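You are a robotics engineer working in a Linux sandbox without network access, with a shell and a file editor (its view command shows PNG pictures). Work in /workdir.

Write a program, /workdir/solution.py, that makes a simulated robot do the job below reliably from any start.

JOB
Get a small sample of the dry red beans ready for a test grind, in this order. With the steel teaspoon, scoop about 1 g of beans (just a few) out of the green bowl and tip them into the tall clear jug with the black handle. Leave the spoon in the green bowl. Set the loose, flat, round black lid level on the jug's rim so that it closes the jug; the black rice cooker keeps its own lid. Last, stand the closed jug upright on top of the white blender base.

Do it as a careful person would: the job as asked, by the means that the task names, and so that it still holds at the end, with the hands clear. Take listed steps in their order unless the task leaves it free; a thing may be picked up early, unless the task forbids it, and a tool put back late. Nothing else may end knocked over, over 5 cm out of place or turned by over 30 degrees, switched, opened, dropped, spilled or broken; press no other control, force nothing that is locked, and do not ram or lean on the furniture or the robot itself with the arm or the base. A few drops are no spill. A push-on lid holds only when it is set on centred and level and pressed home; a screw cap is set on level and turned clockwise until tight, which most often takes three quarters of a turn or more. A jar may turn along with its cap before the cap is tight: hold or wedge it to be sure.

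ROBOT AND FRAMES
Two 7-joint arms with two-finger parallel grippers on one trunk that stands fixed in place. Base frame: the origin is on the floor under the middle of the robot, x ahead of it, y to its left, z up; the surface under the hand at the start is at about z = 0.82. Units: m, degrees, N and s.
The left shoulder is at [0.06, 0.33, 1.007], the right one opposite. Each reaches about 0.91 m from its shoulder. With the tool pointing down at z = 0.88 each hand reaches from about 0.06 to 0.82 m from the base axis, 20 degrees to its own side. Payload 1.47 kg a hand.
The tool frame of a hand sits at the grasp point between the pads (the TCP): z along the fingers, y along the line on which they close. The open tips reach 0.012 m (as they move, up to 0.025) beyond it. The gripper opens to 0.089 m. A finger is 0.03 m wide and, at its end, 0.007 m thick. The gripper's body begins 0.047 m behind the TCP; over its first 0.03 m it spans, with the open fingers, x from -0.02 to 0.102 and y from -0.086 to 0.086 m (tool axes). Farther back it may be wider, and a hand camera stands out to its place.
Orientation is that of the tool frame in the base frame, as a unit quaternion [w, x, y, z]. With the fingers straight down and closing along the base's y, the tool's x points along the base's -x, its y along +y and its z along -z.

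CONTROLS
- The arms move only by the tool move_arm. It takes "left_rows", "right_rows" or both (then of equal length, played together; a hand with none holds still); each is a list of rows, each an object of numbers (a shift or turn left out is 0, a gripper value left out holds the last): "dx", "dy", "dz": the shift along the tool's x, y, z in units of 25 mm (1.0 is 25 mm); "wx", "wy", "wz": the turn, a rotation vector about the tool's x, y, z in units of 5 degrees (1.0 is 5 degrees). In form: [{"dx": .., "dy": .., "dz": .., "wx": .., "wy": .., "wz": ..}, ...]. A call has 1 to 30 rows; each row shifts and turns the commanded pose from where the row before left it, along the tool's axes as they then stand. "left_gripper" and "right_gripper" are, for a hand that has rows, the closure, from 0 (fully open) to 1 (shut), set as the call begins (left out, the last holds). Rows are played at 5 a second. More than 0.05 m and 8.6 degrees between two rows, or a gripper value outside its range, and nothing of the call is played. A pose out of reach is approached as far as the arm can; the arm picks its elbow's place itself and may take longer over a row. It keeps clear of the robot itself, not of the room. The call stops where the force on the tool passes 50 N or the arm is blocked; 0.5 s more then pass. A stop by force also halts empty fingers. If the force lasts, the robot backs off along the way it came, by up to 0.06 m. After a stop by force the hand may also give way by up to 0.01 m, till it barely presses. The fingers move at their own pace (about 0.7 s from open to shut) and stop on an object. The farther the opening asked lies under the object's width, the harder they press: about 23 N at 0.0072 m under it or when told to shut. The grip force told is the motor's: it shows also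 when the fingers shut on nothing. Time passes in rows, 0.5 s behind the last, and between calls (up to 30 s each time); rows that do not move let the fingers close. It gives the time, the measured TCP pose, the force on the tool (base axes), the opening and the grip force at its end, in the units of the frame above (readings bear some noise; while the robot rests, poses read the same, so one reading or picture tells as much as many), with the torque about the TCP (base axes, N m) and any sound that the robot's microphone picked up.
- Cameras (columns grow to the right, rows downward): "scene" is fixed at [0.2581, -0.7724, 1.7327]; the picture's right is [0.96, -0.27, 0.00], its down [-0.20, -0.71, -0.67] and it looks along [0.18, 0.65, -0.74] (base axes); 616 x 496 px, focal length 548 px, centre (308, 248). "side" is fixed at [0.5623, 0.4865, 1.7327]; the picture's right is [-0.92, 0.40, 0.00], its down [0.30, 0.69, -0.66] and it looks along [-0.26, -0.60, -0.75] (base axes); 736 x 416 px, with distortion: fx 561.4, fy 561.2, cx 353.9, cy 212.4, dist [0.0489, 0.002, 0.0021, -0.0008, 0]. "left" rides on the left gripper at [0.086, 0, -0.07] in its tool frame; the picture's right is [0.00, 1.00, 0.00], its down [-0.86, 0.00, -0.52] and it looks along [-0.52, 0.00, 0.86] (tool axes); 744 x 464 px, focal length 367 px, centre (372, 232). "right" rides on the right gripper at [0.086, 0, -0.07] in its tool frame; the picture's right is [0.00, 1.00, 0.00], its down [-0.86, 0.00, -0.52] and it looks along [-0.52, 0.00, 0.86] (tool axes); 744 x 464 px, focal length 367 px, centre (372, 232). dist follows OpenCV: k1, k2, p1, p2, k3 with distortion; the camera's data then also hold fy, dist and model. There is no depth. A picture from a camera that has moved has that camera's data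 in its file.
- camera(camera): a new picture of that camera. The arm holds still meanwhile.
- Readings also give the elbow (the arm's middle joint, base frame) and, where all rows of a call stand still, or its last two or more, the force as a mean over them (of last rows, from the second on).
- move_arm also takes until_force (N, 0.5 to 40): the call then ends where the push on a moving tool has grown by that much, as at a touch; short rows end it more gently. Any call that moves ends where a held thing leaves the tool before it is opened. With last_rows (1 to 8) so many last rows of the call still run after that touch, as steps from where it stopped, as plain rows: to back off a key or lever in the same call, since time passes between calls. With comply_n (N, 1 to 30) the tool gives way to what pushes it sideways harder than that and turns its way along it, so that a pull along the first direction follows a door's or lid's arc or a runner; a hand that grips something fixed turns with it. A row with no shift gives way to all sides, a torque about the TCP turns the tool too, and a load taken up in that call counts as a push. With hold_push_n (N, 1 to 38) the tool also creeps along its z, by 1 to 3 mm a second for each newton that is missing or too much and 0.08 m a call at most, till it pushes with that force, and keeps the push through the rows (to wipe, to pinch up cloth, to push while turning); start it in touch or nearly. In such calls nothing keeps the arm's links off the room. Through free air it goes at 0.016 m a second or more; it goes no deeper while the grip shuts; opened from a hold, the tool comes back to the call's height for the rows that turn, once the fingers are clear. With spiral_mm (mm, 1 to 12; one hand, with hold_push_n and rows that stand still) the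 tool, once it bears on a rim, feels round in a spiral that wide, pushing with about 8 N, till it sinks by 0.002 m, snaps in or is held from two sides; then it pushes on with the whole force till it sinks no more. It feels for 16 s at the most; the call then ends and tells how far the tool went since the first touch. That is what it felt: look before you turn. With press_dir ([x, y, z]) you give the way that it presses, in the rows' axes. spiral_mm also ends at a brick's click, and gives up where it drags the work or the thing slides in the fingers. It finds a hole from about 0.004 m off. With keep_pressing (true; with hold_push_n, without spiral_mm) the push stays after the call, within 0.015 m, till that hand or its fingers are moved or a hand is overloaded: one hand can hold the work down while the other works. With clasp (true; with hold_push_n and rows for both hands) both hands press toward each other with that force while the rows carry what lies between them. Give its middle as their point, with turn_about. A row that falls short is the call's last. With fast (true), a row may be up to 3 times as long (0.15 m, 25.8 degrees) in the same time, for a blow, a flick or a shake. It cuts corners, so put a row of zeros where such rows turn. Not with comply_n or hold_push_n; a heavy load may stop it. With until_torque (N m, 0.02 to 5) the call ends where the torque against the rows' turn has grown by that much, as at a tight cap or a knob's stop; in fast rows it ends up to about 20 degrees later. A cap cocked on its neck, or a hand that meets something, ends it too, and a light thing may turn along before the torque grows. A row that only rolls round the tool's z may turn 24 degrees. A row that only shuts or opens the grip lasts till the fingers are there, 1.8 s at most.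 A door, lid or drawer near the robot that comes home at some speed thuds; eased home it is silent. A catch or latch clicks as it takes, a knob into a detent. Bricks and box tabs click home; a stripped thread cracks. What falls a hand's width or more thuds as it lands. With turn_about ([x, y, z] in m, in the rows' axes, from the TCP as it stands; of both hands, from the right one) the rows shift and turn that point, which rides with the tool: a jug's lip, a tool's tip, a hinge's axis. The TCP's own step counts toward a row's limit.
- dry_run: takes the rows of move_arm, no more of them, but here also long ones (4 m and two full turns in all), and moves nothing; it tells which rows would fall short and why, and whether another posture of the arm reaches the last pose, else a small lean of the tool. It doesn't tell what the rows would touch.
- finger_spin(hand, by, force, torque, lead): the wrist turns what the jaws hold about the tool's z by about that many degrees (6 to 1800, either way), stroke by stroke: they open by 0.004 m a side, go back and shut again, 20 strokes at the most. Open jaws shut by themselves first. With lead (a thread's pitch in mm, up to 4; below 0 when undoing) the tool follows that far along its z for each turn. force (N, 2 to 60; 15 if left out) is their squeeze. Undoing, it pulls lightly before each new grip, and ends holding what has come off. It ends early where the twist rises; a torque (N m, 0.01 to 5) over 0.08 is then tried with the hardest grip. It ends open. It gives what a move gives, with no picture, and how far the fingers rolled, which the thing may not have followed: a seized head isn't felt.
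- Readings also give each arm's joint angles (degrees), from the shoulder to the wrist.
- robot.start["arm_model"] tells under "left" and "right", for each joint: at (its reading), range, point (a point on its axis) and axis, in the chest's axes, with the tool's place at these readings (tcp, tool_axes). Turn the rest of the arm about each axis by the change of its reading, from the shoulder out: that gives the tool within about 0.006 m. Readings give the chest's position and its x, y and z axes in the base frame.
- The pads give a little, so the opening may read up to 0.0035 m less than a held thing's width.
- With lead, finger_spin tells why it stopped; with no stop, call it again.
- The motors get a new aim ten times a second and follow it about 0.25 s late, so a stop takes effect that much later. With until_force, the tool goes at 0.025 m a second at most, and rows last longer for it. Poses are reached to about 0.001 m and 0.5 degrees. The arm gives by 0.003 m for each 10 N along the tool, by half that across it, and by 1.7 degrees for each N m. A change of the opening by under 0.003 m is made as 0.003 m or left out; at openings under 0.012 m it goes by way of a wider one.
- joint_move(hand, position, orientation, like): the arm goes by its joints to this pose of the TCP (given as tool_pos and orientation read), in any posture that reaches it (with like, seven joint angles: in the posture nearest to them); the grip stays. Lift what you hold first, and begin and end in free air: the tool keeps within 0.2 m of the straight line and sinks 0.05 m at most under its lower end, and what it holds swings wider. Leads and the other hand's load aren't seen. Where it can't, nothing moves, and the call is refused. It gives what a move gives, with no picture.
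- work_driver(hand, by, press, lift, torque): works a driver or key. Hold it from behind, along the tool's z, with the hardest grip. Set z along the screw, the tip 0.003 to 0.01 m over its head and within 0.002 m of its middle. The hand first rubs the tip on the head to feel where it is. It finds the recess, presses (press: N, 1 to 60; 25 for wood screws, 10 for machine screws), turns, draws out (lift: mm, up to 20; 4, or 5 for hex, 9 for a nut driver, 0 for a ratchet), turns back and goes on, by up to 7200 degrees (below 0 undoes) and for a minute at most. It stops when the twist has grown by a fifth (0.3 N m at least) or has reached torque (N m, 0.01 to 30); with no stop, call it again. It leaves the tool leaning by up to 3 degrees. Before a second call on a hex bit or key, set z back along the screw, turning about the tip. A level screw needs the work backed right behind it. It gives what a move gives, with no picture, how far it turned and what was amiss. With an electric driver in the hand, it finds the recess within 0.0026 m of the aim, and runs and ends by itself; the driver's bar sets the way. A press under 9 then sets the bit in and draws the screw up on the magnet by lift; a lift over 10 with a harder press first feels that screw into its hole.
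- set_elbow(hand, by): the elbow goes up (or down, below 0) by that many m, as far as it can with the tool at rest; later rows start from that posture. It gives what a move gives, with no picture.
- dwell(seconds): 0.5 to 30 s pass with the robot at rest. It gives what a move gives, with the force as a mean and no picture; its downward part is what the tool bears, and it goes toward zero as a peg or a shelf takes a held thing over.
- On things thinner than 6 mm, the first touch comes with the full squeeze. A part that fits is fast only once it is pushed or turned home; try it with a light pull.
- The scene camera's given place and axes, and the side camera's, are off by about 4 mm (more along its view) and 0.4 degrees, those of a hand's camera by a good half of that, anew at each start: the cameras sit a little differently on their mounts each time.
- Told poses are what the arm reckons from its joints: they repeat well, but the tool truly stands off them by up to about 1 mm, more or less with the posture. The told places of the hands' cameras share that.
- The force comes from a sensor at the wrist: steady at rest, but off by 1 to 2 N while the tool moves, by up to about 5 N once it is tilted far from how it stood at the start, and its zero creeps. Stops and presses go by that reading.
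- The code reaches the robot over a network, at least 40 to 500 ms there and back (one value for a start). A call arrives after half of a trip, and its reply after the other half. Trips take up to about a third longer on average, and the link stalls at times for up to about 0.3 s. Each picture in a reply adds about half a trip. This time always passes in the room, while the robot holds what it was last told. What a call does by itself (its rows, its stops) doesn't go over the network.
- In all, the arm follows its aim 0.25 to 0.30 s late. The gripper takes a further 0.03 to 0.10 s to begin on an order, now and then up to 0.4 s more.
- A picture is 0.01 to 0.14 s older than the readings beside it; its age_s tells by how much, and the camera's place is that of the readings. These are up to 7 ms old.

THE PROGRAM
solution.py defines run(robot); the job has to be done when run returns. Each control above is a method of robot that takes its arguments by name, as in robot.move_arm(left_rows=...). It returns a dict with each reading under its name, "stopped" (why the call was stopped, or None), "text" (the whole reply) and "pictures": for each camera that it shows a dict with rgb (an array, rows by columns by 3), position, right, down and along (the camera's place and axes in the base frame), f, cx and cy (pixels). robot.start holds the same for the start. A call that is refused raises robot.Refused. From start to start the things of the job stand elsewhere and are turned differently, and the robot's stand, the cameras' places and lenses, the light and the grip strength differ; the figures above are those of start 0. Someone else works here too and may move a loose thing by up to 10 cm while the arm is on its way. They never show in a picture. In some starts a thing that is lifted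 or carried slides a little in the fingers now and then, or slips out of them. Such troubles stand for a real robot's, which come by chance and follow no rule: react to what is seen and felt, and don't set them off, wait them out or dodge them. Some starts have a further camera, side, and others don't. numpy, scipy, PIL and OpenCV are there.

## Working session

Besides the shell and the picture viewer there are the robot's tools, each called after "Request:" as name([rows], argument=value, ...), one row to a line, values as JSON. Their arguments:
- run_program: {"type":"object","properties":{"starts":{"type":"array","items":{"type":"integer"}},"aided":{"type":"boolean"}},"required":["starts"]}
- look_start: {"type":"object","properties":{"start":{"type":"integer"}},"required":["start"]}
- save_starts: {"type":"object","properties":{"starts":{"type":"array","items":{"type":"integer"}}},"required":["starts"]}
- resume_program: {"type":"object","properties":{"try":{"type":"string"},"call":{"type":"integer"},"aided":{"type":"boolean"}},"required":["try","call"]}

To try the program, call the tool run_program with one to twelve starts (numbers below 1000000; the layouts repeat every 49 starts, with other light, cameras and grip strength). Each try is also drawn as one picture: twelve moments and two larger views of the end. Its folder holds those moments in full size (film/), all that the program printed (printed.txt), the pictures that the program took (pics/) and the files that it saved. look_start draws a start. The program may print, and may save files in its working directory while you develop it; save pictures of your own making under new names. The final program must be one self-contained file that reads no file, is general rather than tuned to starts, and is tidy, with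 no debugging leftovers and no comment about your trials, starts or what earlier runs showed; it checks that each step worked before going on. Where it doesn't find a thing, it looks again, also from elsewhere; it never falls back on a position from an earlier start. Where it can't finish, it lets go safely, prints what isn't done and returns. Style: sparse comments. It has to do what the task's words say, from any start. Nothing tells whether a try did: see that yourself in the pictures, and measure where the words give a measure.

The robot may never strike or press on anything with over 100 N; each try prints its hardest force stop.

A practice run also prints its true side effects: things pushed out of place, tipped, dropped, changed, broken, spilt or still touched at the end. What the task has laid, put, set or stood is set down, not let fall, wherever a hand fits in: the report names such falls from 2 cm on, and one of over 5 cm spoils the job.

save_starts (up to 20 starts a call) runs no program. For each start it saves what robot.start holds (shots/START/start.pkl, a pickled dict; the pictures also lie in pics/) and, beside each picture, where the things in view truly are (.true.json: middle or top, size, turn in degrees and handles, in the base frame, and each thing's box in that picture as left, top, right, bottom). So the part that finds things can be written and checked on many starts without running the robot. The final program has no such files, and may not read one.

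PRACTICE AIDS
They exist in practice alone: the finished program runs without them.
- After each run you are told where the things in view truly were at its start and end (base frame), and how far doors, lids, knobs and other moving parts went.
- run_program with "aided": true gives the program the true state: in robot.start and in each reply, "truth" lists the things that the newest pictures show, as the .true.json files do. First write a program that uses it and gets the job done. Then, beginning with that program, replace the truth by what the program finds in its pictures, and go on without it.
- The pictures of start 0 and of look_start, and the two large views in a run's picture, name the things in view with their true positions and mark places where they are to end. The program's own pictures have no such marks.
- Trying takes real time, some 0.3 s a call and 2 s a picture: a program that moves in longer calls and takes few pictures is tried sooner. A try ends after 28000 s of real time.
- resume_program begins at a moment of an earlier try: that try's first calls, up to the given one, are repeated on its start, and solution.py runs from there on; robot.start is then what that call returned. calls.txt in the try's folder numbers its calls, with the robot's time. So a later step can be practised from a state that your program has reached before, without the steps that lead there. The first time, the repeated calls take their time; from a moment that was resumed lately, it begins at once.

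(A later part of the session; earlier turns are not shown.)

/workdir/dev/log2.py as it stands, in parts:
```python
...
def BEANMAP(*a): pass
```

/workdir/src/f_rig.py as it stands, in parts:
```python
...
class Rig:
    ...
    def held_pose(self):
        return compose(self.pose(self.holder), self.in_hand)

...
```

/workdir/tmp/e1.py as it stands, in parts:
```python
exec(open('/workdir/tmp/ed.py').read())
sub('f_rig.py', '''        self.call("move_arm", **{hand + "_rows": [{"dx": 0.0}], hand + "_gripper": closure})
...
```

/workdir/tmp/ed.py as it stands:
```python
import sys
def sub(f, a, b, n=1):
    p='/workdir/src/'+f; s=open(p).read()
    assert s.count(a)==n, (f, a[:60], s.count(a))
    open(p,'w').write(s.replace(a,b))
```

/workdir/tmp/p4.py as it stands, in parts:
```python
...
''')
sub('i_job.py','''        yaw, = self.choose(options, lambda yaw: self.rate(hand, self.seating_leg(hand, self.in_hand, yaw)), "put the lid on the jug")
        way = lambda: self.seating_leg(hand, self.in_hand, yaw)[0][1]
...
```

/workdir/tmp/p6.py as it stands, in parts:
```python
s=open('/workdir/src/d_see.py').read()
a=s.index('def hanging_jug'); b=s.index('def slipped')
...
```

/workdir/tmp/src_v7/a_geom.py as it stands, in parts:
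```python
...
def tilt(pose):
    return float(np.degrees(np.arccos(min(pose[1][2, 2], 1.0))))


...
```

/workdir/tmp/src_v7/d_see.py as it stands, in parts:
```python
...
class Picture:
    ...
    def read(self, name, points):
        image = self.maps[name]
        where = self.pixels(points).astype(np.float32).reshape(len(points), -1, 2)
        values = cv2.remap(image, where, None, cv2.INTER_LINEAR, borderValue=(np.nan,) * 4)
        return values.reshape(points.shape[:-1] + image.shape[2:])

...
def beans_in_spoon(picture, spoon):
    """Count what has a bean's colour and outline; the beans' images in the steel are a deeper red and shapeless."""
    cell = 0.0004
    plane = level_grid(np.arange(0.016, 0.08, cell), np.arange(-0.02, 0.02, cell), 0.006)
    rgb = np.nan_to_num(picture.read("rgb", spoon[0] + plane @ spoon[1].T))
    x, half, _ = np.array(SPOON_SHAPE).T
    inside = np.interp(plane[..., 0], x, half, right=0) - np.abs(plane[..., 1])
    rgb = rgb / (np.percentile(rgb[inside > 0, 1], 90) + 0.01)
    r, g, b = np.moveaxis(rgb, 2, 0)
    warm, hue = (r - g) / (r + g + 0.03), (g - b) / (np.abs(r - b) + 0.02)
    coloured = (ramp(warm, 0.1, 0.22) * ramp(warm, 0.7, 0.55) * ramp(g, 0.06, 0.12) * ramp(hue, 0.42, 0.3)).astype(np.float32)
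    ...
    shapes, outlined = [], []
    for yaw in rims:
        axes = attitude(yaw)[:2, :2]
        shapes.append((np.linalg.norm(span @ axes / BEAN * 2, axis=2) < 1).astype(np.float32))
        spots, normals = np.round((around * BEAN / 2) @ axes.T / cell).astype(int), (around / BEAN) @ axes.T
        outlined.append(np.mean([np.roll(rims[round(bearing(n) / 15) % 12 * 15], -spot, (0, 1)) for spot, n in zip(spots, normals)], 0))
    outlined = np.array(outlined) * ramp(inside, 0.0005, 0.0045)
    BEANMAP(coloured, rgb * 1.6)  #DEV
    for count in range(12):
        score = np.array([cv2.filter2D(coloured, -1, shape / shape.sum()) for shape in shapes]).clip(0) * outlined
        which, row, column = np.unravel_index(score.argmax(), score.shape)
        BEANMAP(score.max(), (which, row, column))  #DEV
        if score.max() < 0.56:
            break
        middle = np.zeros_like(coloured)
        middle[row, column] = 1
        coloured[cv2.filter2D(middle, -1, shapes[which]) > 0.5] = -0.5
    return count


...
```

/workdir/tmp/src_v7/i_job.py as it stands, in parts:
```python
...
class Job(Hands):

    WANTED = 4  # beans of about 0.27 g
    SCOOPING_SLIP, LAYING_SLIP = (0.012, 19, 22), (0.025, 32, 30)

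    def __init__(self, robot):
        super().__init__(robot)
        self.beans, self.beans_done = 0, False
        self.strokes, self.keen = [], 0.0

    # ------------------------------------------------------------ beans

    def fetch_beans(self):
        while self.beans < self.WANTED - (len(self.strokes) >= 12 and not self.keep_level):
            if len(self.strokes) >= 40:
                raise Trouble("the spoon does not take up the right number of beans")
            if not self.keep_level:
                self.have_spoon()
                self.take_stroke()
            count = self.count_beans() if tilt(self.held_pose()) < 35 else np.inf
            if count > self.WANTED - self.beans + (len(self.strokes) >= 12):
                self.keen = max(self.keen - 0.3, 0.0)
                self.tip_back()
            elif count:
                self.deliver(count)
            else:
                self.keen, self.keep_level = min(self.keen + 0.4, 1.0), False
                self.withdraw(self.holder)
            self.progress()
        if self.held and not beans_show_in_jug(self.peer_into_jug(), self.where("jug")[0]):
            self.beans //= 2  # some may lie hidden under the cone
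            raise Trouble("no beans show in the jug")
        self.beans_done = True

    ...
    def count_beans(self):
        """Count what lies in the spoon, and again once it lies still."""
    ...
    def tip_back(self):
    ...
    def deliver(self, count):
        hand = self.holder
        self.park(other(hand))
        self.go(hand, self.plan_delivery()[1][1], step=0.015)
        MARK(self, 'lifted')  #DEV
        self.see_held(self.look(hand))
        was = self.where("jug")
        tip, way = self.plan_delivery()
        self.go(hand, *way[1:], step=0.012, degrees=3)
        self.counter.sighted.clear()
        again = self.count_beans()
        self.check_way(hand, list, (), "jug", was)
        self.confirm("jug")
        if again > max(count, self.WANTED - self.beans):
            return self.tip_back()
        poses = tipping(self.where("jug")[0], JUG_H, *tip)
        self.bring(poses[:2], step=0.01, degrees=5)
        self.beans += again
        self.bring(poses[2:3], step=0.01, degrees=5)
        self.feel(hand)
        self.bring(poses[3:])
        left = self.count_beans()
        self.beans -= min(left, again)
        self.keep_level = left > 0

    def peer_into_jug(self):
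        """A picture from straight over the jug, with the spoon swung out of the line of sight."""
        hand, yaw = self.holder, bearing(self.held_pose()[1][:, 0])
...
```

View /workdir/tmp/m.png

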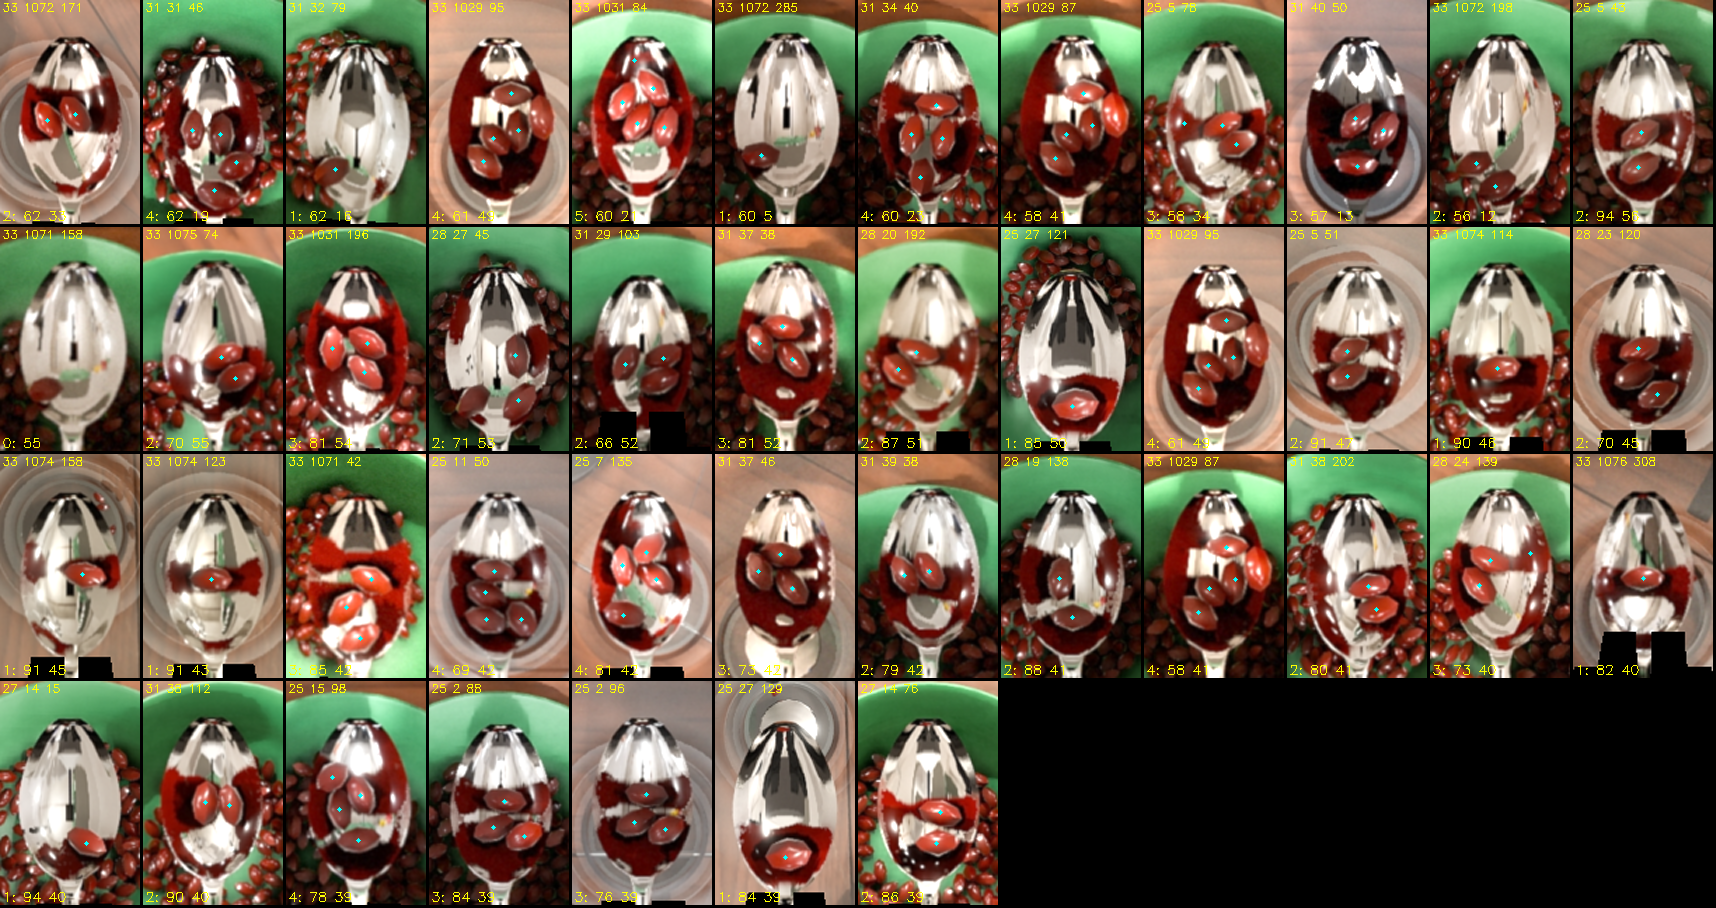

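```bash
cd /workdir; grep -rl -i "bean" shots/0/*.json start0/pics/*.json 2>/dev/null | head; grep -h -o -i '"[^"]*bean[^}]*}' shots/0/pics/*.true.json shots/0/*.true.json 2>/dev/null | head -3; grep -h -i "bean" runs/00[1-9]*/printed.txt | head -10 | cut -c1-300
```

```text
(no output)
```

```bash
cd /workdir; for f in runs/02[0-9]_*/log.txt runs/03[0-3]_*/log.txt; do grep -B1 -h -E "TROUBLE.*(left the tool|slipped out)" $f | grep -E "^\s+\[" | sed -e "s#^#$(dirname $f | cut -c6-) #" | sed -e 's/ w=.*//' | cut -c1-150; done; grep -h "^Stopped" runs/02*/printed.txt runs/03*/printed.txt; grep -l "^Stopped" runs/02*/printed.txt runs/03*/printed.txt
```

```text
020_start7   [24] 45.6 move_ l n=10  p=[0.3827, 0.249, 1.0899] z=[-0.21, 0.01, -0.98]
020_start7   [217] 331.0 move_ r n=5  p=[0.5081, -0.2195, 0.8918] z=[0.27, 0.0, -0.96]
020_start7   [399] 549.3 dwell l n=0 {'seconds': 0.6} p=[0.5816, 0.0204, 1.122] z=[0.43, -0.63, -0.65]
020_start8   [476] 810.5 move_ r n=5  p=[0.4156, -0.3316, 0.8892] z=[0.0, -0.01, -1.0]
025_start10   [162] 275.1 move_ r n=10  p=[0.4611, -0.2207, 0.9851] z=[0.01, 0.0, -1.0]
025_start2   [236] 489.9 move_ l n=10  p=[0.3265, -0.2819, 1.0459] z=[0.3, -0.29, -0.91]
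025_start7   [24] 48.3 move_ l n=10  p=[0.3839, 0.2512, 1.0355] z=[-0.21, -0.0, -0.98]
028_start22   [173] 282.5 move_ r n=9  p=[0.4016, -0.2617, 0.9071] z=[0.26, 0.0, -0.97]
028_start23   [428] 729.7 move_ r n=5  p=[0.4316, -0.2492, 0.893] z=[0.26, -0.01, -0.97]
028_start26   [145] 235.2 move_ r n=6  p=[0.4683, 0.0279, 1.1233] z=[0.0, 0.25, -0.97]
031_start30   [22] 46.4 move_ r n=4  p=[0.2657, 0.098, 0.8626] z=[0.26, 0.33, -0.91]
031_start30   [44] 85.8 move_ r n=10  p=[0.2521, 0.0824, 1.0128] z=[0.27, 0.33, -0.9]
033_start1076   [140] 258.7 move_ l n=4  p=[0.4564, -0.2943, 0.8627] z=[0.31, -0.3, -0.9]
033_start1076   [166] 310.8 move_ l n=10  p=[0.4553, -0.2921, 0.983] z=[0.3, -0.29, -0.91]
033_start1077   [24] 56.7 move_ l n=11  p=[0.2881, 0.1101, 1.0012] z=[0.57, 0.08, -0.82]
Stopped: the closed jug has slipped out. Not done: standing the jug on the base, moving the hands clear.
Stopped: cannot find the spoon. Not done: tipping the beans into the jug, leaving the spoon in the bowl, closing the jug, standing the jug on the base, moving the hands clear.
Stopped: the right hand did not get where it should (out of reach). Not done: standing the jug on the base, moving the hands clear.
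Stopped: the jug is not where it was. Not done: tipping the beans into the jug, leaving the spoon in the bowl, closing the jug, standing the jug on the base, moving the hands clear.
Stopped: no clear way to put the jug down. Not done: leaving the spoon in the bowl, closing the jug, standing the jug on the base, moving the hands clear.
Stopped: cannot find the lid. Not done: closing the jug, standing the jug on the base, moving the hands clear.
Stopped: the jug is not where it was. Not done: tipping the beans into the jug, leaving the spoon in the bowl, closing the jug, standing the jug on the base, moving the hands clear.
Stopped: cannot find the spoon. Not done: tipping the beans into the jug, leaving the spoon in the bowl, closing the jug, standing the jug on the base, moving the hands clear.
runs/020_start7/printed.txt
runs/025_start2/printed.txt
runs/025_start27/printed.txt
runs/025_start29/printed.txt
runs/025_start7/printed.txt
runs/028_start26/printed.txt
runs/028_start29/printed.txt
runs/031_start30/printed.txt
```

```bash
cd /workdir; cat > tmp/e2.py <<'EOF'
exec(open('/workdir/tmp/ed.py').read())
sub('d_see.py', '''    """Count what has a bean's colour and outline; the beans' images in the steel are a deeper red and shapeless."""
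''', '''    """How many beans lie in the spoon at the least and at the most; their images in the steel are a deeper red and shapeless."""
''')
sub('d_see.py', '''    for count in range(12):
        score = np.array([cv2.filter2D(coloured, -1, shape / shape.sum()) for shape in shapes]).clip(0) * outlined
        which, row, column = np.unravel_index(score.argmax(), score.shape)
        BEANMAP(score.max(), (which, row, column))  #DEV
        if score.max() < 0.56:
            break
        middle = np.zeros_like(coloured)
        middle[row, column] = 1
        coloured[cv2.filter2D(middle, -1, shapes[which]) > 0.5] = -0.5
    return count
''', '''    least = 0
    for most in range(12):
        score = np.array([cv2.filter2D(coloured, -1, shape / shape.sum()) for shape in shapes]).clip(0) * outlined
        which, row, column = np.unravel_index(score.argmax(), score.shape)
        BEANMAP(score.max(), (which, row, column))  #DEV
        if score.max() < 0.44:
            break
        least += int(score.max() > 0.62)
        middle = np.zeros_like(coloured)
        middle[row, column] = 1
        coloured[cv2.filter2D(middle, -1, shapes[which]) > 0.5] = -0.5
    return least, most
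''')
sub('i_job.py', '''    WANTED = 4  # beans of about 0.27 g
''', '''    WANTED = 4  # beans of about 0.27 g
    PATIENCE = 16  # strokes, after which a bean more or less will do
''')
sub('i_job.py', '''        while self.beans < self.WANTED - (len(self.strokes) >= 12 and not self.keep_level):
''', '''        while self.beans < self.WANTED - (len(self.strokes) >= self.PATIENCE and not self.keep_level):
''')
sub('i_job.py', '''            count = self.count_beans() if tilt(self.held_pose()) < 35 else np.inf
            if count > self.WANTED - self.beans + (len(self.strokes) >= 12):
                self.keen = max(self.keen - 0.3, 0.0)
                self.tip_back()
            elif count:
                self.deliver(count)
''', '''            least, most = self.count_beans() if tilt(self.held_pose()) < 35 else (0, np.inf)
            leeway = len(self.strokes) >= self.PATIENCE
            if most > min(self.WANTED - self.beans, least) + leeway:  # too many, or in doubt
                self.keen = max(self.keen - 0.3, 0.0)
                self.tip_back()
            elif most:
                self.deliver(most)
''')
sub('i_job.py', '''        again = self.count_beans()
''', '''        again = int(np.clip(count, *self.count_beans()))
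''')
sub('i_job.py', '''        left = self.count_beans()
''', '''        left = max(self.count_beans())
''')
EOF
python3 tmp/e2.py; ./build.sh; cat dev/ev.sh
```

```text
2019 solution.py
#!/bin/bash
# ev.sh runprefix... : events only
for d in "$@"; do for r in /workdir/runs/$d; do echo "== $(basename $r)"; awk '/^  \[/{n=$1} /TROUBLE|COUNT|missing|poor|no room|refused|seat|push|STEP/{printf "%s %s\n",n,$0} /note/{match($0,/moved=[0-9.]+/); if (substr($0,RSTART+6,RLENGTH-6)+0>12) print n,$0}' $r/log.txt | sed -e 's/   */ /g' -e 's/ in jug / j/' -e 's/COUNT /C/' -e 's/STEP \([a-z]*\) [a-z ]* \([0-9]\)/S:\1\2/' -e 's/, /,/g' -e 's/ f=.* moved/ moved/' -e 's/stopped in row [0-9]* ([a-z]* hand): //' -e 's/did not get where it should//' | cut -c1-110 | tr '\n' ';' | cut -c1-${W:-1500}; echo; done; done
```

```bash
cd /workdir; cat > tmp/e3.py <<'EOF'
exec(open('/workdir/tmp/ed.py').read())
sub('i_job.py', '''        self.beans -= min(left, again)
        self.keep_level = left > 0
''', '''        self.beans -= min(left, again)
        if left:
            self.tip_back()
        self.keep_level = False
''')
EOF
python3 tmp/e3.py; sed -i 's/got.clear(); p,rgb=pic_of(r); n=beans_in_spoon(p,compose(p.tool,r\[.in_hand.\]))/got.clear(); p,rgb=pic_of(r); n=beans_in_spoon(p,compose(p.tool,r["in_hand"]))[1]/' dev/beans.py; ./build.sh; sed -n 12,40p src/i_job.py
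```

```text
2021 solution.py
        self.strokes, self.keen = [], 0.0

    # ------------------------------------------------------------ beans

    def fetch_beans(self):
        while self.beans < self.WANTED - (len(self.strokes) >= self.PATIENCE and not self.keep_level):
            if len(self.strokes) >= 40:
                raise Trouble("the spoon does not take up the right number of beans")
            if not self.keep_level:
                self.have_spoon()
                self.take_stroke()
            least, most = self.count_beans() if tilt(self.held_pose()) < 35 else (0, np.inf)
            leeway = len(self.strokes) >= self.PATIENCE
            if most > min(self.WANTED - self.beans, least) + leeway:  # too many, or in doubt
                self.keen = max(self.keen - 0.3, 0.0)
                self.tip_back()
            elif most:
                self.deliver(most)
            else:
                self.keen, self.keep_level = min(self.keen + 0.4, 1.0), False
                self.withdraw(self.holder)
            self.progress()
        if self.held and not beans_show_in_jug(self.peer_into_jug(), self.where("jug")[0]):
            self.beans //= 2  # some may lie hidden under the cone
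            raise Trouble("no beans show in the jug")
        self.beans_done = True

    def spoon_leg(self, hand, in_hand, touch, poses):
        return [(self.planner(hand, touch, 0.007, ("spoon", in_hand), True), gripping(in_hand, poses))]
```

Request:
run_program(starts=[1044,1045,1046,1047,1048,1049,1050,1051,1052,1053,1054,1055], aided=true)

```text
start 1044: the program ran to its end; ended at 394 s after 233 calls; force stops 0; side effects: none; picture: runs/036_start1044/film.png
truly, at the start (base frame, m): teaspoon middle [0.244, 0.277, 0.827], turned 83.0 degrees; plastic bowl middle [0.39, -0.077, 0.85], turned 180.0 degrees; blender jug middle [0.445, 0.063, 0.923], turned 180.0 degrees; blender lid middle [0.437, -0.386, 0.839], turned -141.0 degrees; blender middle [0.67, -0.104, 0.895], turned 164.0 degrees; plastic mug middle [0.348, 0.279, 0.868], turned 20.0 degrees
truly, at the end (base frame, m): teaspoon middle [0.363, -0.062, 0.865], turned -30.0 degrees; plastic bowl middle [0.39, -0.077, 0.85], turned 180.0 degrees; blender jug middle [0.646, -0.102, 1.073], turned 177.0 degrees; blender lid middle [0.671, -0.102, 1.182], turned -39.0 degrees; blender middle [0.67, -0.104, 0.895], turned 164.0 degrees; plastic mug middle [0.348, 0.539, 0.868], turned 20.0 degrees; plastic mug middle [0.448, 0.409, 0.868], turned 20.0 degrees; plastic mug middle [0.348, 0.279, 0.868], turned 20.0 degrees
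truly, parts that move: rice cooker heat dial turns from 210 (shut) to 0 (open) degrees: 210 at the start, 210 to 210 on the way, 210 at the end; blender drive turns from 0 (shut) to 180 (open) degrees: -0 at the start, -0 to -0 on the way, 0 at the end; blender speed dial turns from 0 (shut) to 120 (open) degrees: 0 at the start, 0 to 0 on the way, 0 at the end; tap spout turns from 0 (shut) to 60 (open) degrees: 0 at the start, 0 to 0 on the way, 0 at the end; hot tap turns from 0 (shut) to 85 (open) degrees: 0 at the start, 0 to 0 on the way, 0 at the end; right food cupboard door turns from 0 (shut) to 108 (open) degrees: 0 at the start, 0 to 0 on the way, 0 at the end
Done, with 4 beans in the jug.

start 1045: the program ran to its end; ended at 468 s after 265 calls; force stops 0; side effects: none; picture: runs/036_start1045/film.png
truly, at the start (base frame, m): teaspoon middle [0.325, 0.206, 0.827], turned 41.0 degrees; plastic bowl middle [0.44, -0.024, 0.85], turned 180.0 degrees; blender jug middle [0.495, 0.116, 0.923], turned 180.0 degrees; blender lid middle [0.37, -0.196, 0.839], turned 105.0 degrees; blender middle [0.767, -0.159, 0.895], turned 34.0 degrees; plastic mug middle [0.398, 0.332, 0.868], turned 20.0 degrees
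truly, at the end (base frame, m): teaspoon middle [0.408, -0.024, 0.865], turned 1.0 degrees; plastic bowl middle [0.44, -0.024, 0.85], turned 180.0 degrees; blender jug middle [0.744, -0.158, 1.073], turned 173.0 degrees; blender lid middle [0.769, -0.164, 1.182], turned 98.0 degrees; blender middle [0.767, -0.159, 0.895], turned 34.0 degrees; plastic mug middle [0.398, 0.592, 0.868], turned 20.0 degrees; plastic mug middle [0.398, 0.332, 0.868], turned 20.0 degrees; plastic mug middle [0.498, 0.462, 0.868], turned 20.0 degrees
truly, parts that move: rice cooker heat dial turns from 210 (shut) to 0 (open) degrees: 210 at the start, 210 to 210 on the way, 210 at the end; blender drive turns from 0 (shut) to 180 (open) degrees: -0 at the start, -0 to -0 on the way, -0 at the end; blender speed dial turns from 0 (shut) to 120 (open) degrees: 0 at the start, 0 to 0 on the way, 0 at the end; left food cupboard door turns from 0 (shut) to 108 (open) degrees: 0 at the start, 0 to 0 on the way, 0 at the end; right food cupboard door turns from 0 (shut) to 108 (open) degrees: 0 at the start, 0 to 0 on the way, 0 at the end
Done, with 4 beans in the jug.

start 1046: the program ran to its end; ended at 807 s after 491 calls; force stops 0; side effects: none; picture: runs/036_start1046/film.png
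truly, at the start (base frame, m): teaspoon middle [0.378, 0.183, 0.827], turned -109.0 degrees; plastic bowl middle [0.501, 0.04, 0.85], turned 180.0 degrees; blender jug middle [0.556, 0.18, 0.923], turned 180.0 degrees; blender lid middle [0.559, -0.192, 0.839], turned 81.0 degrees; blender middle [0.783, -0.021, 0.895], turned -129.0 degrees
truly, at the end (base frame, m): teaspoon middle [0.518, 0.012, 0.864], turned 120.0 degrees; plastic bowl middle [0.503, 0.038, 0.85], turned 179.0 degrees; blender jug middle [0.761, -0.021, 1.073], turned -179.0 degrees; blender lid middle [0.786, -0.023, 1.182], turned 83.0 degrees; blender middle [0.783, -0.021, 0.895], turned -129.0 degrees; plastic mug middle [0.459, 0.396, 0.868], turned 20.0 degrees; plastic mug middle [0.459, 0.656, 0.868], turned 20.0 degrees
truly, parts that move: rice cooker heat dial turns from 210 (shut) to 0 (open) degrees: 210 at the start, 210 to 210 on the way, 210 at the end; blender speed dial turns from 0 (shut) to 120 (open) degrees: 0 at the start, 0 to 0 on the way, 0 at the end; blender drive turns from 0 (shut) to 180 (open) degrees: -0 at the start, -0 to -0 on the way, -0 at the end; right food cupboard door turns from 0 (shut) to 108 (open) degrees: 0 at the start, 0 to 0 on the way, 0 at the end; left food cupboard door turns from 0 (shut) to 108 (open) degrees: 0 at the start, 0 to 0 on the way, 0 at the end
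Done, with 4 beans in the jug.

start 1047: the program ran to its end; ended at 597 s after 310 calls; force stops 0; side effects: none; picture: runs/036_start1047/film.png
truly, at the start (base frame, m): teaspoon middle [0.279, 0.221, 0.827], turned -125.0 degrees; plastic bowl middle [0.44, 0.058, 0.85], turned 180.0 degrees; blender jug middle [0.495, 0.198, 0.923], turned 180.0 degrees; blender lid middle [0.489, -0.279, 0.839], turned 76.0 degrees; blender middle [0.809, -0.115, 0.895], turned -83.0 degrees
truly, at the end (base frame, m): teaspoon middle [0.456, 0.031, 0.865], turned 120.0 degrees; plastic bowl middle [0.441, 0.058, 0.85], turned -180.0 degrees; blender jug middle [0.785, -0.115, 1.073], turned -177.0 degrees; blender lid middle [0.808, -0.113, 1.182], turned 79.0 degrees; blender middle [0.809, -0.115, 0.895], turned -83.0 degrees; plastic mug middle [0.398, 0.414, 0.868], turned 20.0 degrees; plastic mug middle [0.398, 0.674, 0.868], turned 20.0 degrees; plastic mug middle [0.498, 0.544, 0.868], turned 20.0 degrees
truly, parts that move: rice cooker heat dial turns from 210 (shut) to 0 (open) degrees: 210 at the start, 210 to 210 on the way, 210 at the end; blender speed dial turns from 0 (shut) to 120 (open) degrees: 0 at the start, 0 to 0 on the way, 0 at the end; blender drive turns from 0 (shut) to 180 (open) degrees: -0 at the start, -0 to -0 on the way, 0 at the end; left food cupboard door turns from 0 (shut) to 108 (open) degrees: 0 at the start, 0 to 0 on the way, 0 at the end
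Done, with 4 beans in the jug.

start 1048: the program ran to its end; ended at 533 s after 350 calls; force stops 0; side effects: none; picture: runs/036_start1048/film.png
truly, at the start (base frame, m): teaspoon middle [0.362, 0.302, 0.827], turned -176.0 degrees; plastic bowl middle [0.409, 0.04, 0.85], turned 180.0 degrees; blender jug middle [0.464, 0.18, 0.923], turned -180.0 degrees; blender lid middle [0.413, -0.146, 0.839], turned -93.0 degrees; blender middle [0.72, -0.165, 0.895], turned -149.0 degrees
truly, at the end (base frame, m): teaspoon middle [0.378, 0.04, 0.864], turned 0.0 degrees; plastic bowl middle [0.409, 0.04, 0.85], turned -180.0 degrees; blender jug middle [0.698, -0.169, 1.073], turned -179.0 degrees; blender lid middle [0.726, -0.168, 1.182], turned -93.0 degrees; blender middle [0.72, -0.165, 0.895], turned -149.0 degrees; plastic mug middle [0.366, 0.396, 0.868], turned 20.0 degrees; plastic mug middle [0.466, 0.526, 0.868], turned 20.0 degrees; plastic mug middle [0.366, 0.656, 0.868], turned 20.0 degrees
truly, parts that move: rice cooker heat dial turns from 210 (shut) to 0 (open) degrees: 210 at the start, 210 to 210 on the way, 210 at the end; blender speed dial turns from 0 (shut) to 120 (open) degrees: 0 at the start, 0 to 0 on the way, 0 at the end; blender drive turns from 0 (shut) to 180 (open) degrees: -0 at the start, -0 to -0 on the way, 0 at the end; left food cupboard door turns from 0 (shut) to 108 (open) degrees: 0 at the start, 0 to 0 on the way, 0 at the end
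Done, with 4 beans in the jug.

start 1049: the program ran to its end; ended at 308 s after 189 calls; force stops 0; side effects: none; picture: runs/036_start1049/film.png
truly, at the start (base frame, m): teaspoon middle [0.392, 0.29, 0.827], turned 95.0 degrees; plastic bowl middle [0.54, 0.108, 0.85], turned 180.0 degrees; blender jug middle [0.595, 0.248, 0.923], turned 180.0 degrees; blender lid middle [0.478, -0.269, 0.839], turned 149.0 degrees; blender middle [0.774, -0.072, 0.895], turned -60.0 degrees
truly, at the end (base frame, m): teaspoon middle [0.51, 0.108, 0.864], turned 1.0 degrees; plastic bowl middle [0.54, 0.108, 0.85], turned 180.0 degrees; blender jug middle [0.752, -0.07, 1.073], turned 176.0 degrees; blender lid middle [0.777, -0.074, 1.182], turned -156.0 degrees; blender middle [0.774, -0.072, 0.895], turned -60.0 degrees; plastic mug middle [0.498, 0.464, 0.868], turned 20.0 degrees
truly, parts that move: rice cooker heat dial turns from 210 (shut) to 0 (open) degrees: 210 at the start, 210 to 210 on the way, 210 at the end; blender drive turns from 0 (shut) to 180 (open) degrees: -0 at the start, -0 to -0 on the way, 0 at the end; blender speed dial turns from 0 (shut) to 120 (open) degrees: 0 at the start, 0 to 0 on the way, 0 at the end; right food cupboard door turns from 0 (shut) to 108 (open) degrees: 0 at the start, 0 to 0 on the way, 0 at the end
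Done, with 4 beans in the jug.

start 1050: the program ran to its end; ended at 415 s after 265 calls; force stops 0; side effects: none; picture: runs/036_start1050/film.png
truly, at the start (base frame, m): teaspoon middle [0.234, 0.193, 0.827], turned 134.0 degrees; plastic bowl middle [0.437, -0.01, 0.85], turned 180.0 degrees; blender jug middle [0.492, 0.13, 0.923], turned 180.0 degrees; blender lid middle [0.421, -0.369, 0.839], turned -96.0 degrees; blender middle [0.747, -0.095, 0.895], turned 134.0 degrees
truly, at the end (base frame, m): teaspoon middle [0.452, -0.036, 0.864], turned 120.0 degrees; plastic bowl middle [0.437, -0.01, 0.85], turned 180.0 degrees; blender jug middle [0.724, -0.095, 1.073], turned -179.0 degrees; blender lid middle [0.75, -0.094, 1.182], turned -35.0 degrees; blender middle [0.747, -0.095, 0.895], turned 134.0 degrees; plastic mug middle [0.395, 0.606, 0.868], turned 20.0 degrees; plastic mug middle [0.395, 0.346, 0.868], turned 20.0 degrees; plastic mug middle [0.495, 0.476, 0.868], turned 20.0 degrees
truly, parts that move: rice cooker heat dial turns from 210 (shut) to 0 (open) degrees: 210 at the start, 210 to 210 on the way, 210 at the end; blender drive turns from 0 (shut) to 180 (open) degrees: -0 at the start, -0 to -0 on the way, 0 at the end; blender speed dial turns from 0 (shut) to 120 (open) degrees: 0 at the start, 0 to 0 on the way, 0 at the end; left food cupboard door turns from 0 (shut) to 108 (open) degrees: 0 at the start, 0 to 0 on the way, 0 at the end
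Done, with 4 beans in the jug.

start 1051: the program ran to its end; ended at 298 s after 211 calls; force stops 0; side effects: none; picture: runs/036_start1051/film.png
truly, at the start (base frame, m): teaspoon middle [0.24, 0.209, 0.827], turned -66.0 degrees; plastic bowl middle [0.39, 0.007, 0.85], turned 180.0 degrees; blender jug middle [0.445, 0.147, 0.923], turned 180.0 degrees; blender lid middle [0.401, -0.261, 0.839], turned -3.0 degrees; blender middle [0.625, -0.097, 0.895], turned 82.0 degrees; blender drive middle [0.625, -0.097, 0.966], turned to -0.0 degrees (shut 0.0, open 180.0); plastic mug middle [0.348, 0.363, 0.868], turned 20.0 degrees; rice cooker lid middle [0.663, 0.367, 1.035], turned -90.0 degrees
truly, at the end (base frame, m): teaspoon middle [0.363, 0.024, 0.865], turned -30.0 degrees; plastic bowl middle [0.391, 0.007, 0.85], turned -180.0 degrees; blender jug middle [0.604, -0.096, 1.073], turned 178.0 degrees; blender lid middle [0.63, -0.097, 1.182], turned -35.0 degrees; blender middle [0.625, -0.097, 0.895], turned 82.0 degrees; plastic mug middle [0.348, 0.363, 0.868], turned 20.0 degrees; plastic mug middle [0.348, 0.623, 0.868], turned 20.0 degrees; plastic mug middle [0.448, 0.493, 0.868], turned 20.0 degrees
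truly, parts that move: blender drive turns from 0 (shut) to 180 (open) degrees: -0 at the start, -0 to -0 on the way, 0 at the end; left food cupboard door turns from 0 (shut) to 108 (open) degrees: 0 at the start, 0 to 0 on the way, 0 at the end; rice cooker heat dial turns from 210 (shut) to 0 (open) degrees: 210 at the start, 210 to 210 on the way, 210 at the end; blender speed dial turns from 0 (shut) to 120 (open) degrees: 0 at the start, 0 to 0 on the way, 0 at the end
Done, with 4 beans in the jug.

start 1052: the program ran to its end; ended at 282 s after 184 calls; force stops 0; side effects: none; picture: runs/036_start1052/film.png
truly, at the start (base frame, m): teaspoon middle [0.275, 0.158, 0.827], turned 91.0 degrees; plastic bowl middle [0.256, -0.061, 0.85], turned -3.0 degrees; blender jug middle [0.482, 0.044, 0.923], turned 105.0 degrees; blender lid middle [0.43, -0.248, 0.839], turned -14.0 degrees; blender middle [0.675, -0.22, 0.895], turned 46.0 degrees; plastic mug middle [0.387, 0.296, 0.868], turned 20.0 degrees; rice cooker lid middle [0.703, 0.3, 1.035], turned -90.0 degrees; rice cooker heat dial middle [0.573, 0.3, 0.872], turned to 210.0 degrees (shut 210.0, open 0.0); blender drive middle [0.675, -0.22, 0.966], turned to -0.0 degrees (shut 0.0, open 180.0)
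truly, at the end (base frame, m): teaspoon middle [0.24, -0.035, 0.864], turned -59.0 degrees; plastic bowl middle [0.256, -0.061, 0.85], turned -3.0 degrees; blender jug middle [0.668, -0.197, 1.073], turned 105.0 degrees; blender lid middle [0.675, -0.223, 1.182], turned -15.0 degrees; blender middle [0.675, -0.22, 0.895], turned 46.0 degrees; plastic mug middle [0.387, 0.556, 0.868], turned 20.0 degrees; plastic mug middle [0.487, 0.426, 0.868], turned 20.0 degrees; plastic mug middle [0.387, 0.296, 0.868], turned 20.0 degrees
truly, parts that move: rice cooker heat dial turns from 210 (shut) to 0 (open) degrees: 210 at the start, 210 to 210 on the way, 210 at the end; blender drive turns from 0 (shut) to 180 (open) degrees: -0 at the start, -0 to -0 on the way, 0 at the end; blender speed dial turns from 0 (shut) to 120 (open) degrees: 0 at the start, 0 to 0 on the way, 0 at the end; right food cupboard door turns from 0 (shut) to 108 (open) degrees: 0 at the start, 0 to 0 on the way, 0 at the end
Done, with 4 beans in the jug.

start 1053: the program ran to its end; ended at 253 s after 131 calls; force stops 0; side effects: none; picture: runs/036_start1053/film.png
truly, at the start (base frame, m): teaspoon middle [0.282, 0.161, 0.827], turned 74.0 degrees; plastic bowl middle [0.44, -0.05, 0.85], turned 180.0 degrees; blender jug middle [0.495, 0.09, 0.923], turned 180.0 degrees; blender lid middle [0.515, -0.239, 0.839], turned 164.0 degrees; blender middle [0.769, -0.121, 0.895], turned -36.0 degrees; plastic mug middle [0.398, 0.306, 0.868], turned 20.0 degrees
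truly, at the end (base frame, m): teaspoon middle [0.339, -0.2, 0.827], turned 45.0 degrees; plastic bowl middle [0.44, -0.05, 0.85], turned 180.0 degrees; blender jug middle [0.495, 0.09, 0.923], turned 180.0 degrees; blender lid middle [0.515, -0.239, 0.839], turned 164.0 degrees; blender middle [0.769, -0.121, 0.895], turned -36.0 degrees; plastic mug middle [0.398, 0.566, 0.868], turned 20.0 degrees; plastic mug middle [0.398, 0.306, 0.868], turned 20.0 degrees; plastic mug middle [0.498, 0.436, 0.868], turned 20.0 degrees
truly, parts that move: rice cooker heat dial turns from 210 (shut) to 0 (open) degrees: 210 at the start, 210 to 210 on the way, 210 at the end; blender speed dial turns from 0 (shut) to 120 (open) degrees: 0 at the start, 0 to 0 on the way, 0 at the end; blender drive turns from 0 (shut) to 180 (open) degrees: -0 at the start, -0 to -0 on the way, -0 at the end
While stopping: no clear way to tip the beans back
Stopped: no clear way to tip the beans back. Not done: tipping the beans into the jug, leaving the spoon in the bowl, closing the jug, standing the jug on the base, moving the hands clear.

start 1054: the program ran to its end; ended at 519 s after 354 calls; force stops 0; side effects: none; picture: runs/036_start1054/film.png
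truly, at the start (base frame, m): teaspoon middle [0.3, -0.005, 0.827], turned 0.0 degrees; plastic bowl middle [0.428, -0.162, 0.85], turned 179.0 degrees; blender jug middle [0.445, -0.005, 0.923], turned -180.0 degrees; blender lid middle [0.388, -0.367, 0.839], turned 48.0 degrees; blender middle [0.644, -0.257, 0.895], turned -10.0 degrees; rice cooker lid middle [0.663, 0.215, 1.035], turned -90.0 degrees; rice cooker heat dial middle [0.533, 0.215, 0.872], turned to 210.0 degrees (shut 210.0, open 0.0); blender drive middle [0.644, -0.257, 0.966], turned to -0.0 degrees (shut 0.0, open 180.0); plastic mug middle [0.347, 0.211, 0.868], turned 20.0 degrees; rice cooker middle [0.663, 0.215, 0.915], turned -90.0 degrees
truly, at the end (base frame, m): teaspoon middle [0.455, -0.147, 0.864], turned -150.0 degrees; plastic bowl middle [0.428, -0.162, 0.85], turned 179.0 degrees; blender jug middle [0.622, -0.258, 1.073], turned -179.0 degrees; blender lid middle [0.649, -0.258, 1.182], turned 94.0 degrees; blender middle [0.644, -0.257, 0.895], turned -10.0 degrees; plastic mug middle [0.347, 0.471, 0.868], turned 20.0 degrees; plastic mug middle [0.447, 0.341, 0.868], turned 20.0 degrees
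truly, parts that move: rice cooker heat dial turns from 210 (shut) to 0 (open) degrees: 210 at the start, 210 to 210 on the way, 210 at the end; blender drive turns from 0 (shut) to 180 (open) degrees: -0 at the start, -0 to -0 on the way, -0 at the end; left food cupboard door turns from 0 (shut) to 108 (open) degrees: 0 at the start, 0 to 0 on the way, 0 at the end; blender speed dial turns from 0 (shut) to 120 (open) degrees: 0 at the start, 0 to 0 on the way, 0 at the end
Done, with 4 beans in the jug.

start 1055: the program ran to its end; ended at 402 s after 269 calls; force stops 0; side effects: none; picture: runs/036_start1055/film.png
truly, at the start (base frame, m): teaspoon middle [0.406, 0.145, 0.827], turned 2.0 degrees; plastic bowl middle [0.452, -0.156, 0.85], turned 163.0 degrees; blender jug middle [0.445, 0.029, 0.923], turned 180.0 degrees; blender lid middle [0.5, -0.397, 0.839], turned 45.0 degrees; blender middle [0.666, -0.149, 0.895], turned 18.0 degrees; rice cooker lid middle [0.663, 0.249, 1.035], turned -90.0 degrees; plastic mug middle [0.348, 0.245, 0.868], turned 20.0 degrees; rice cooker heat dial middle [0.533, 0.249, 0.872], turned to 210.0 degrees (shut 210.0, open 0.0); blender drive middle [0.666, -0.149, 0.966], turned to -0.0 degrees (shut 0.0, open 180.0)
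truly, at the end (base frame, m): teaspoon middle [0.467, -0.182, 0.865], turned 120.0 degrees; plastic bowl middle [0.451, -0.155, 0.85], turned 163.0 degrees; blender jug middle [0.644, -0.147, 1.073], turned 176.0 degrees; blender lid middle [0.668, -0.148, 1.182], turned 26.0 degrees; blender middle [0.666, -0.149, 0.895], turned 18.0 degrees; plastic mug middle [0.348, 0.505, 0.868], turned 20.0 degrees; plastic mug middle [0.448, 0.375, 0.868], turned 20.0 degrees; plastic mug middle [0.348, 0.245, 0.868], turned 20.0 degrees
truly, parts that move: rice cooker heat dial turns from 210 (shut) to 0 (open) degrees: 210 at the start, 210 to 210 on the way, 210 at the end; blender drive turns from 0 (shut) to 180 (open) degrees: -0 at the start, -0 to -0 on the way, 0 at the end; blender speed dial turns from 0 (shut) to 120 (open) degrees: 0 at the start, 0 to 0 on the way, 0 at the end; right food cupboard door turns from 0 (shut) to 108 (open) degrees: 0 at the start, 0 to 0 on the way, 0 at the end; left food cupboard door turns from 0 (shut) to 108 (open) degrees: 0 at the start, 0 to 0 on the way, 0 at the end
Done, with 4 beans in the jug.
```

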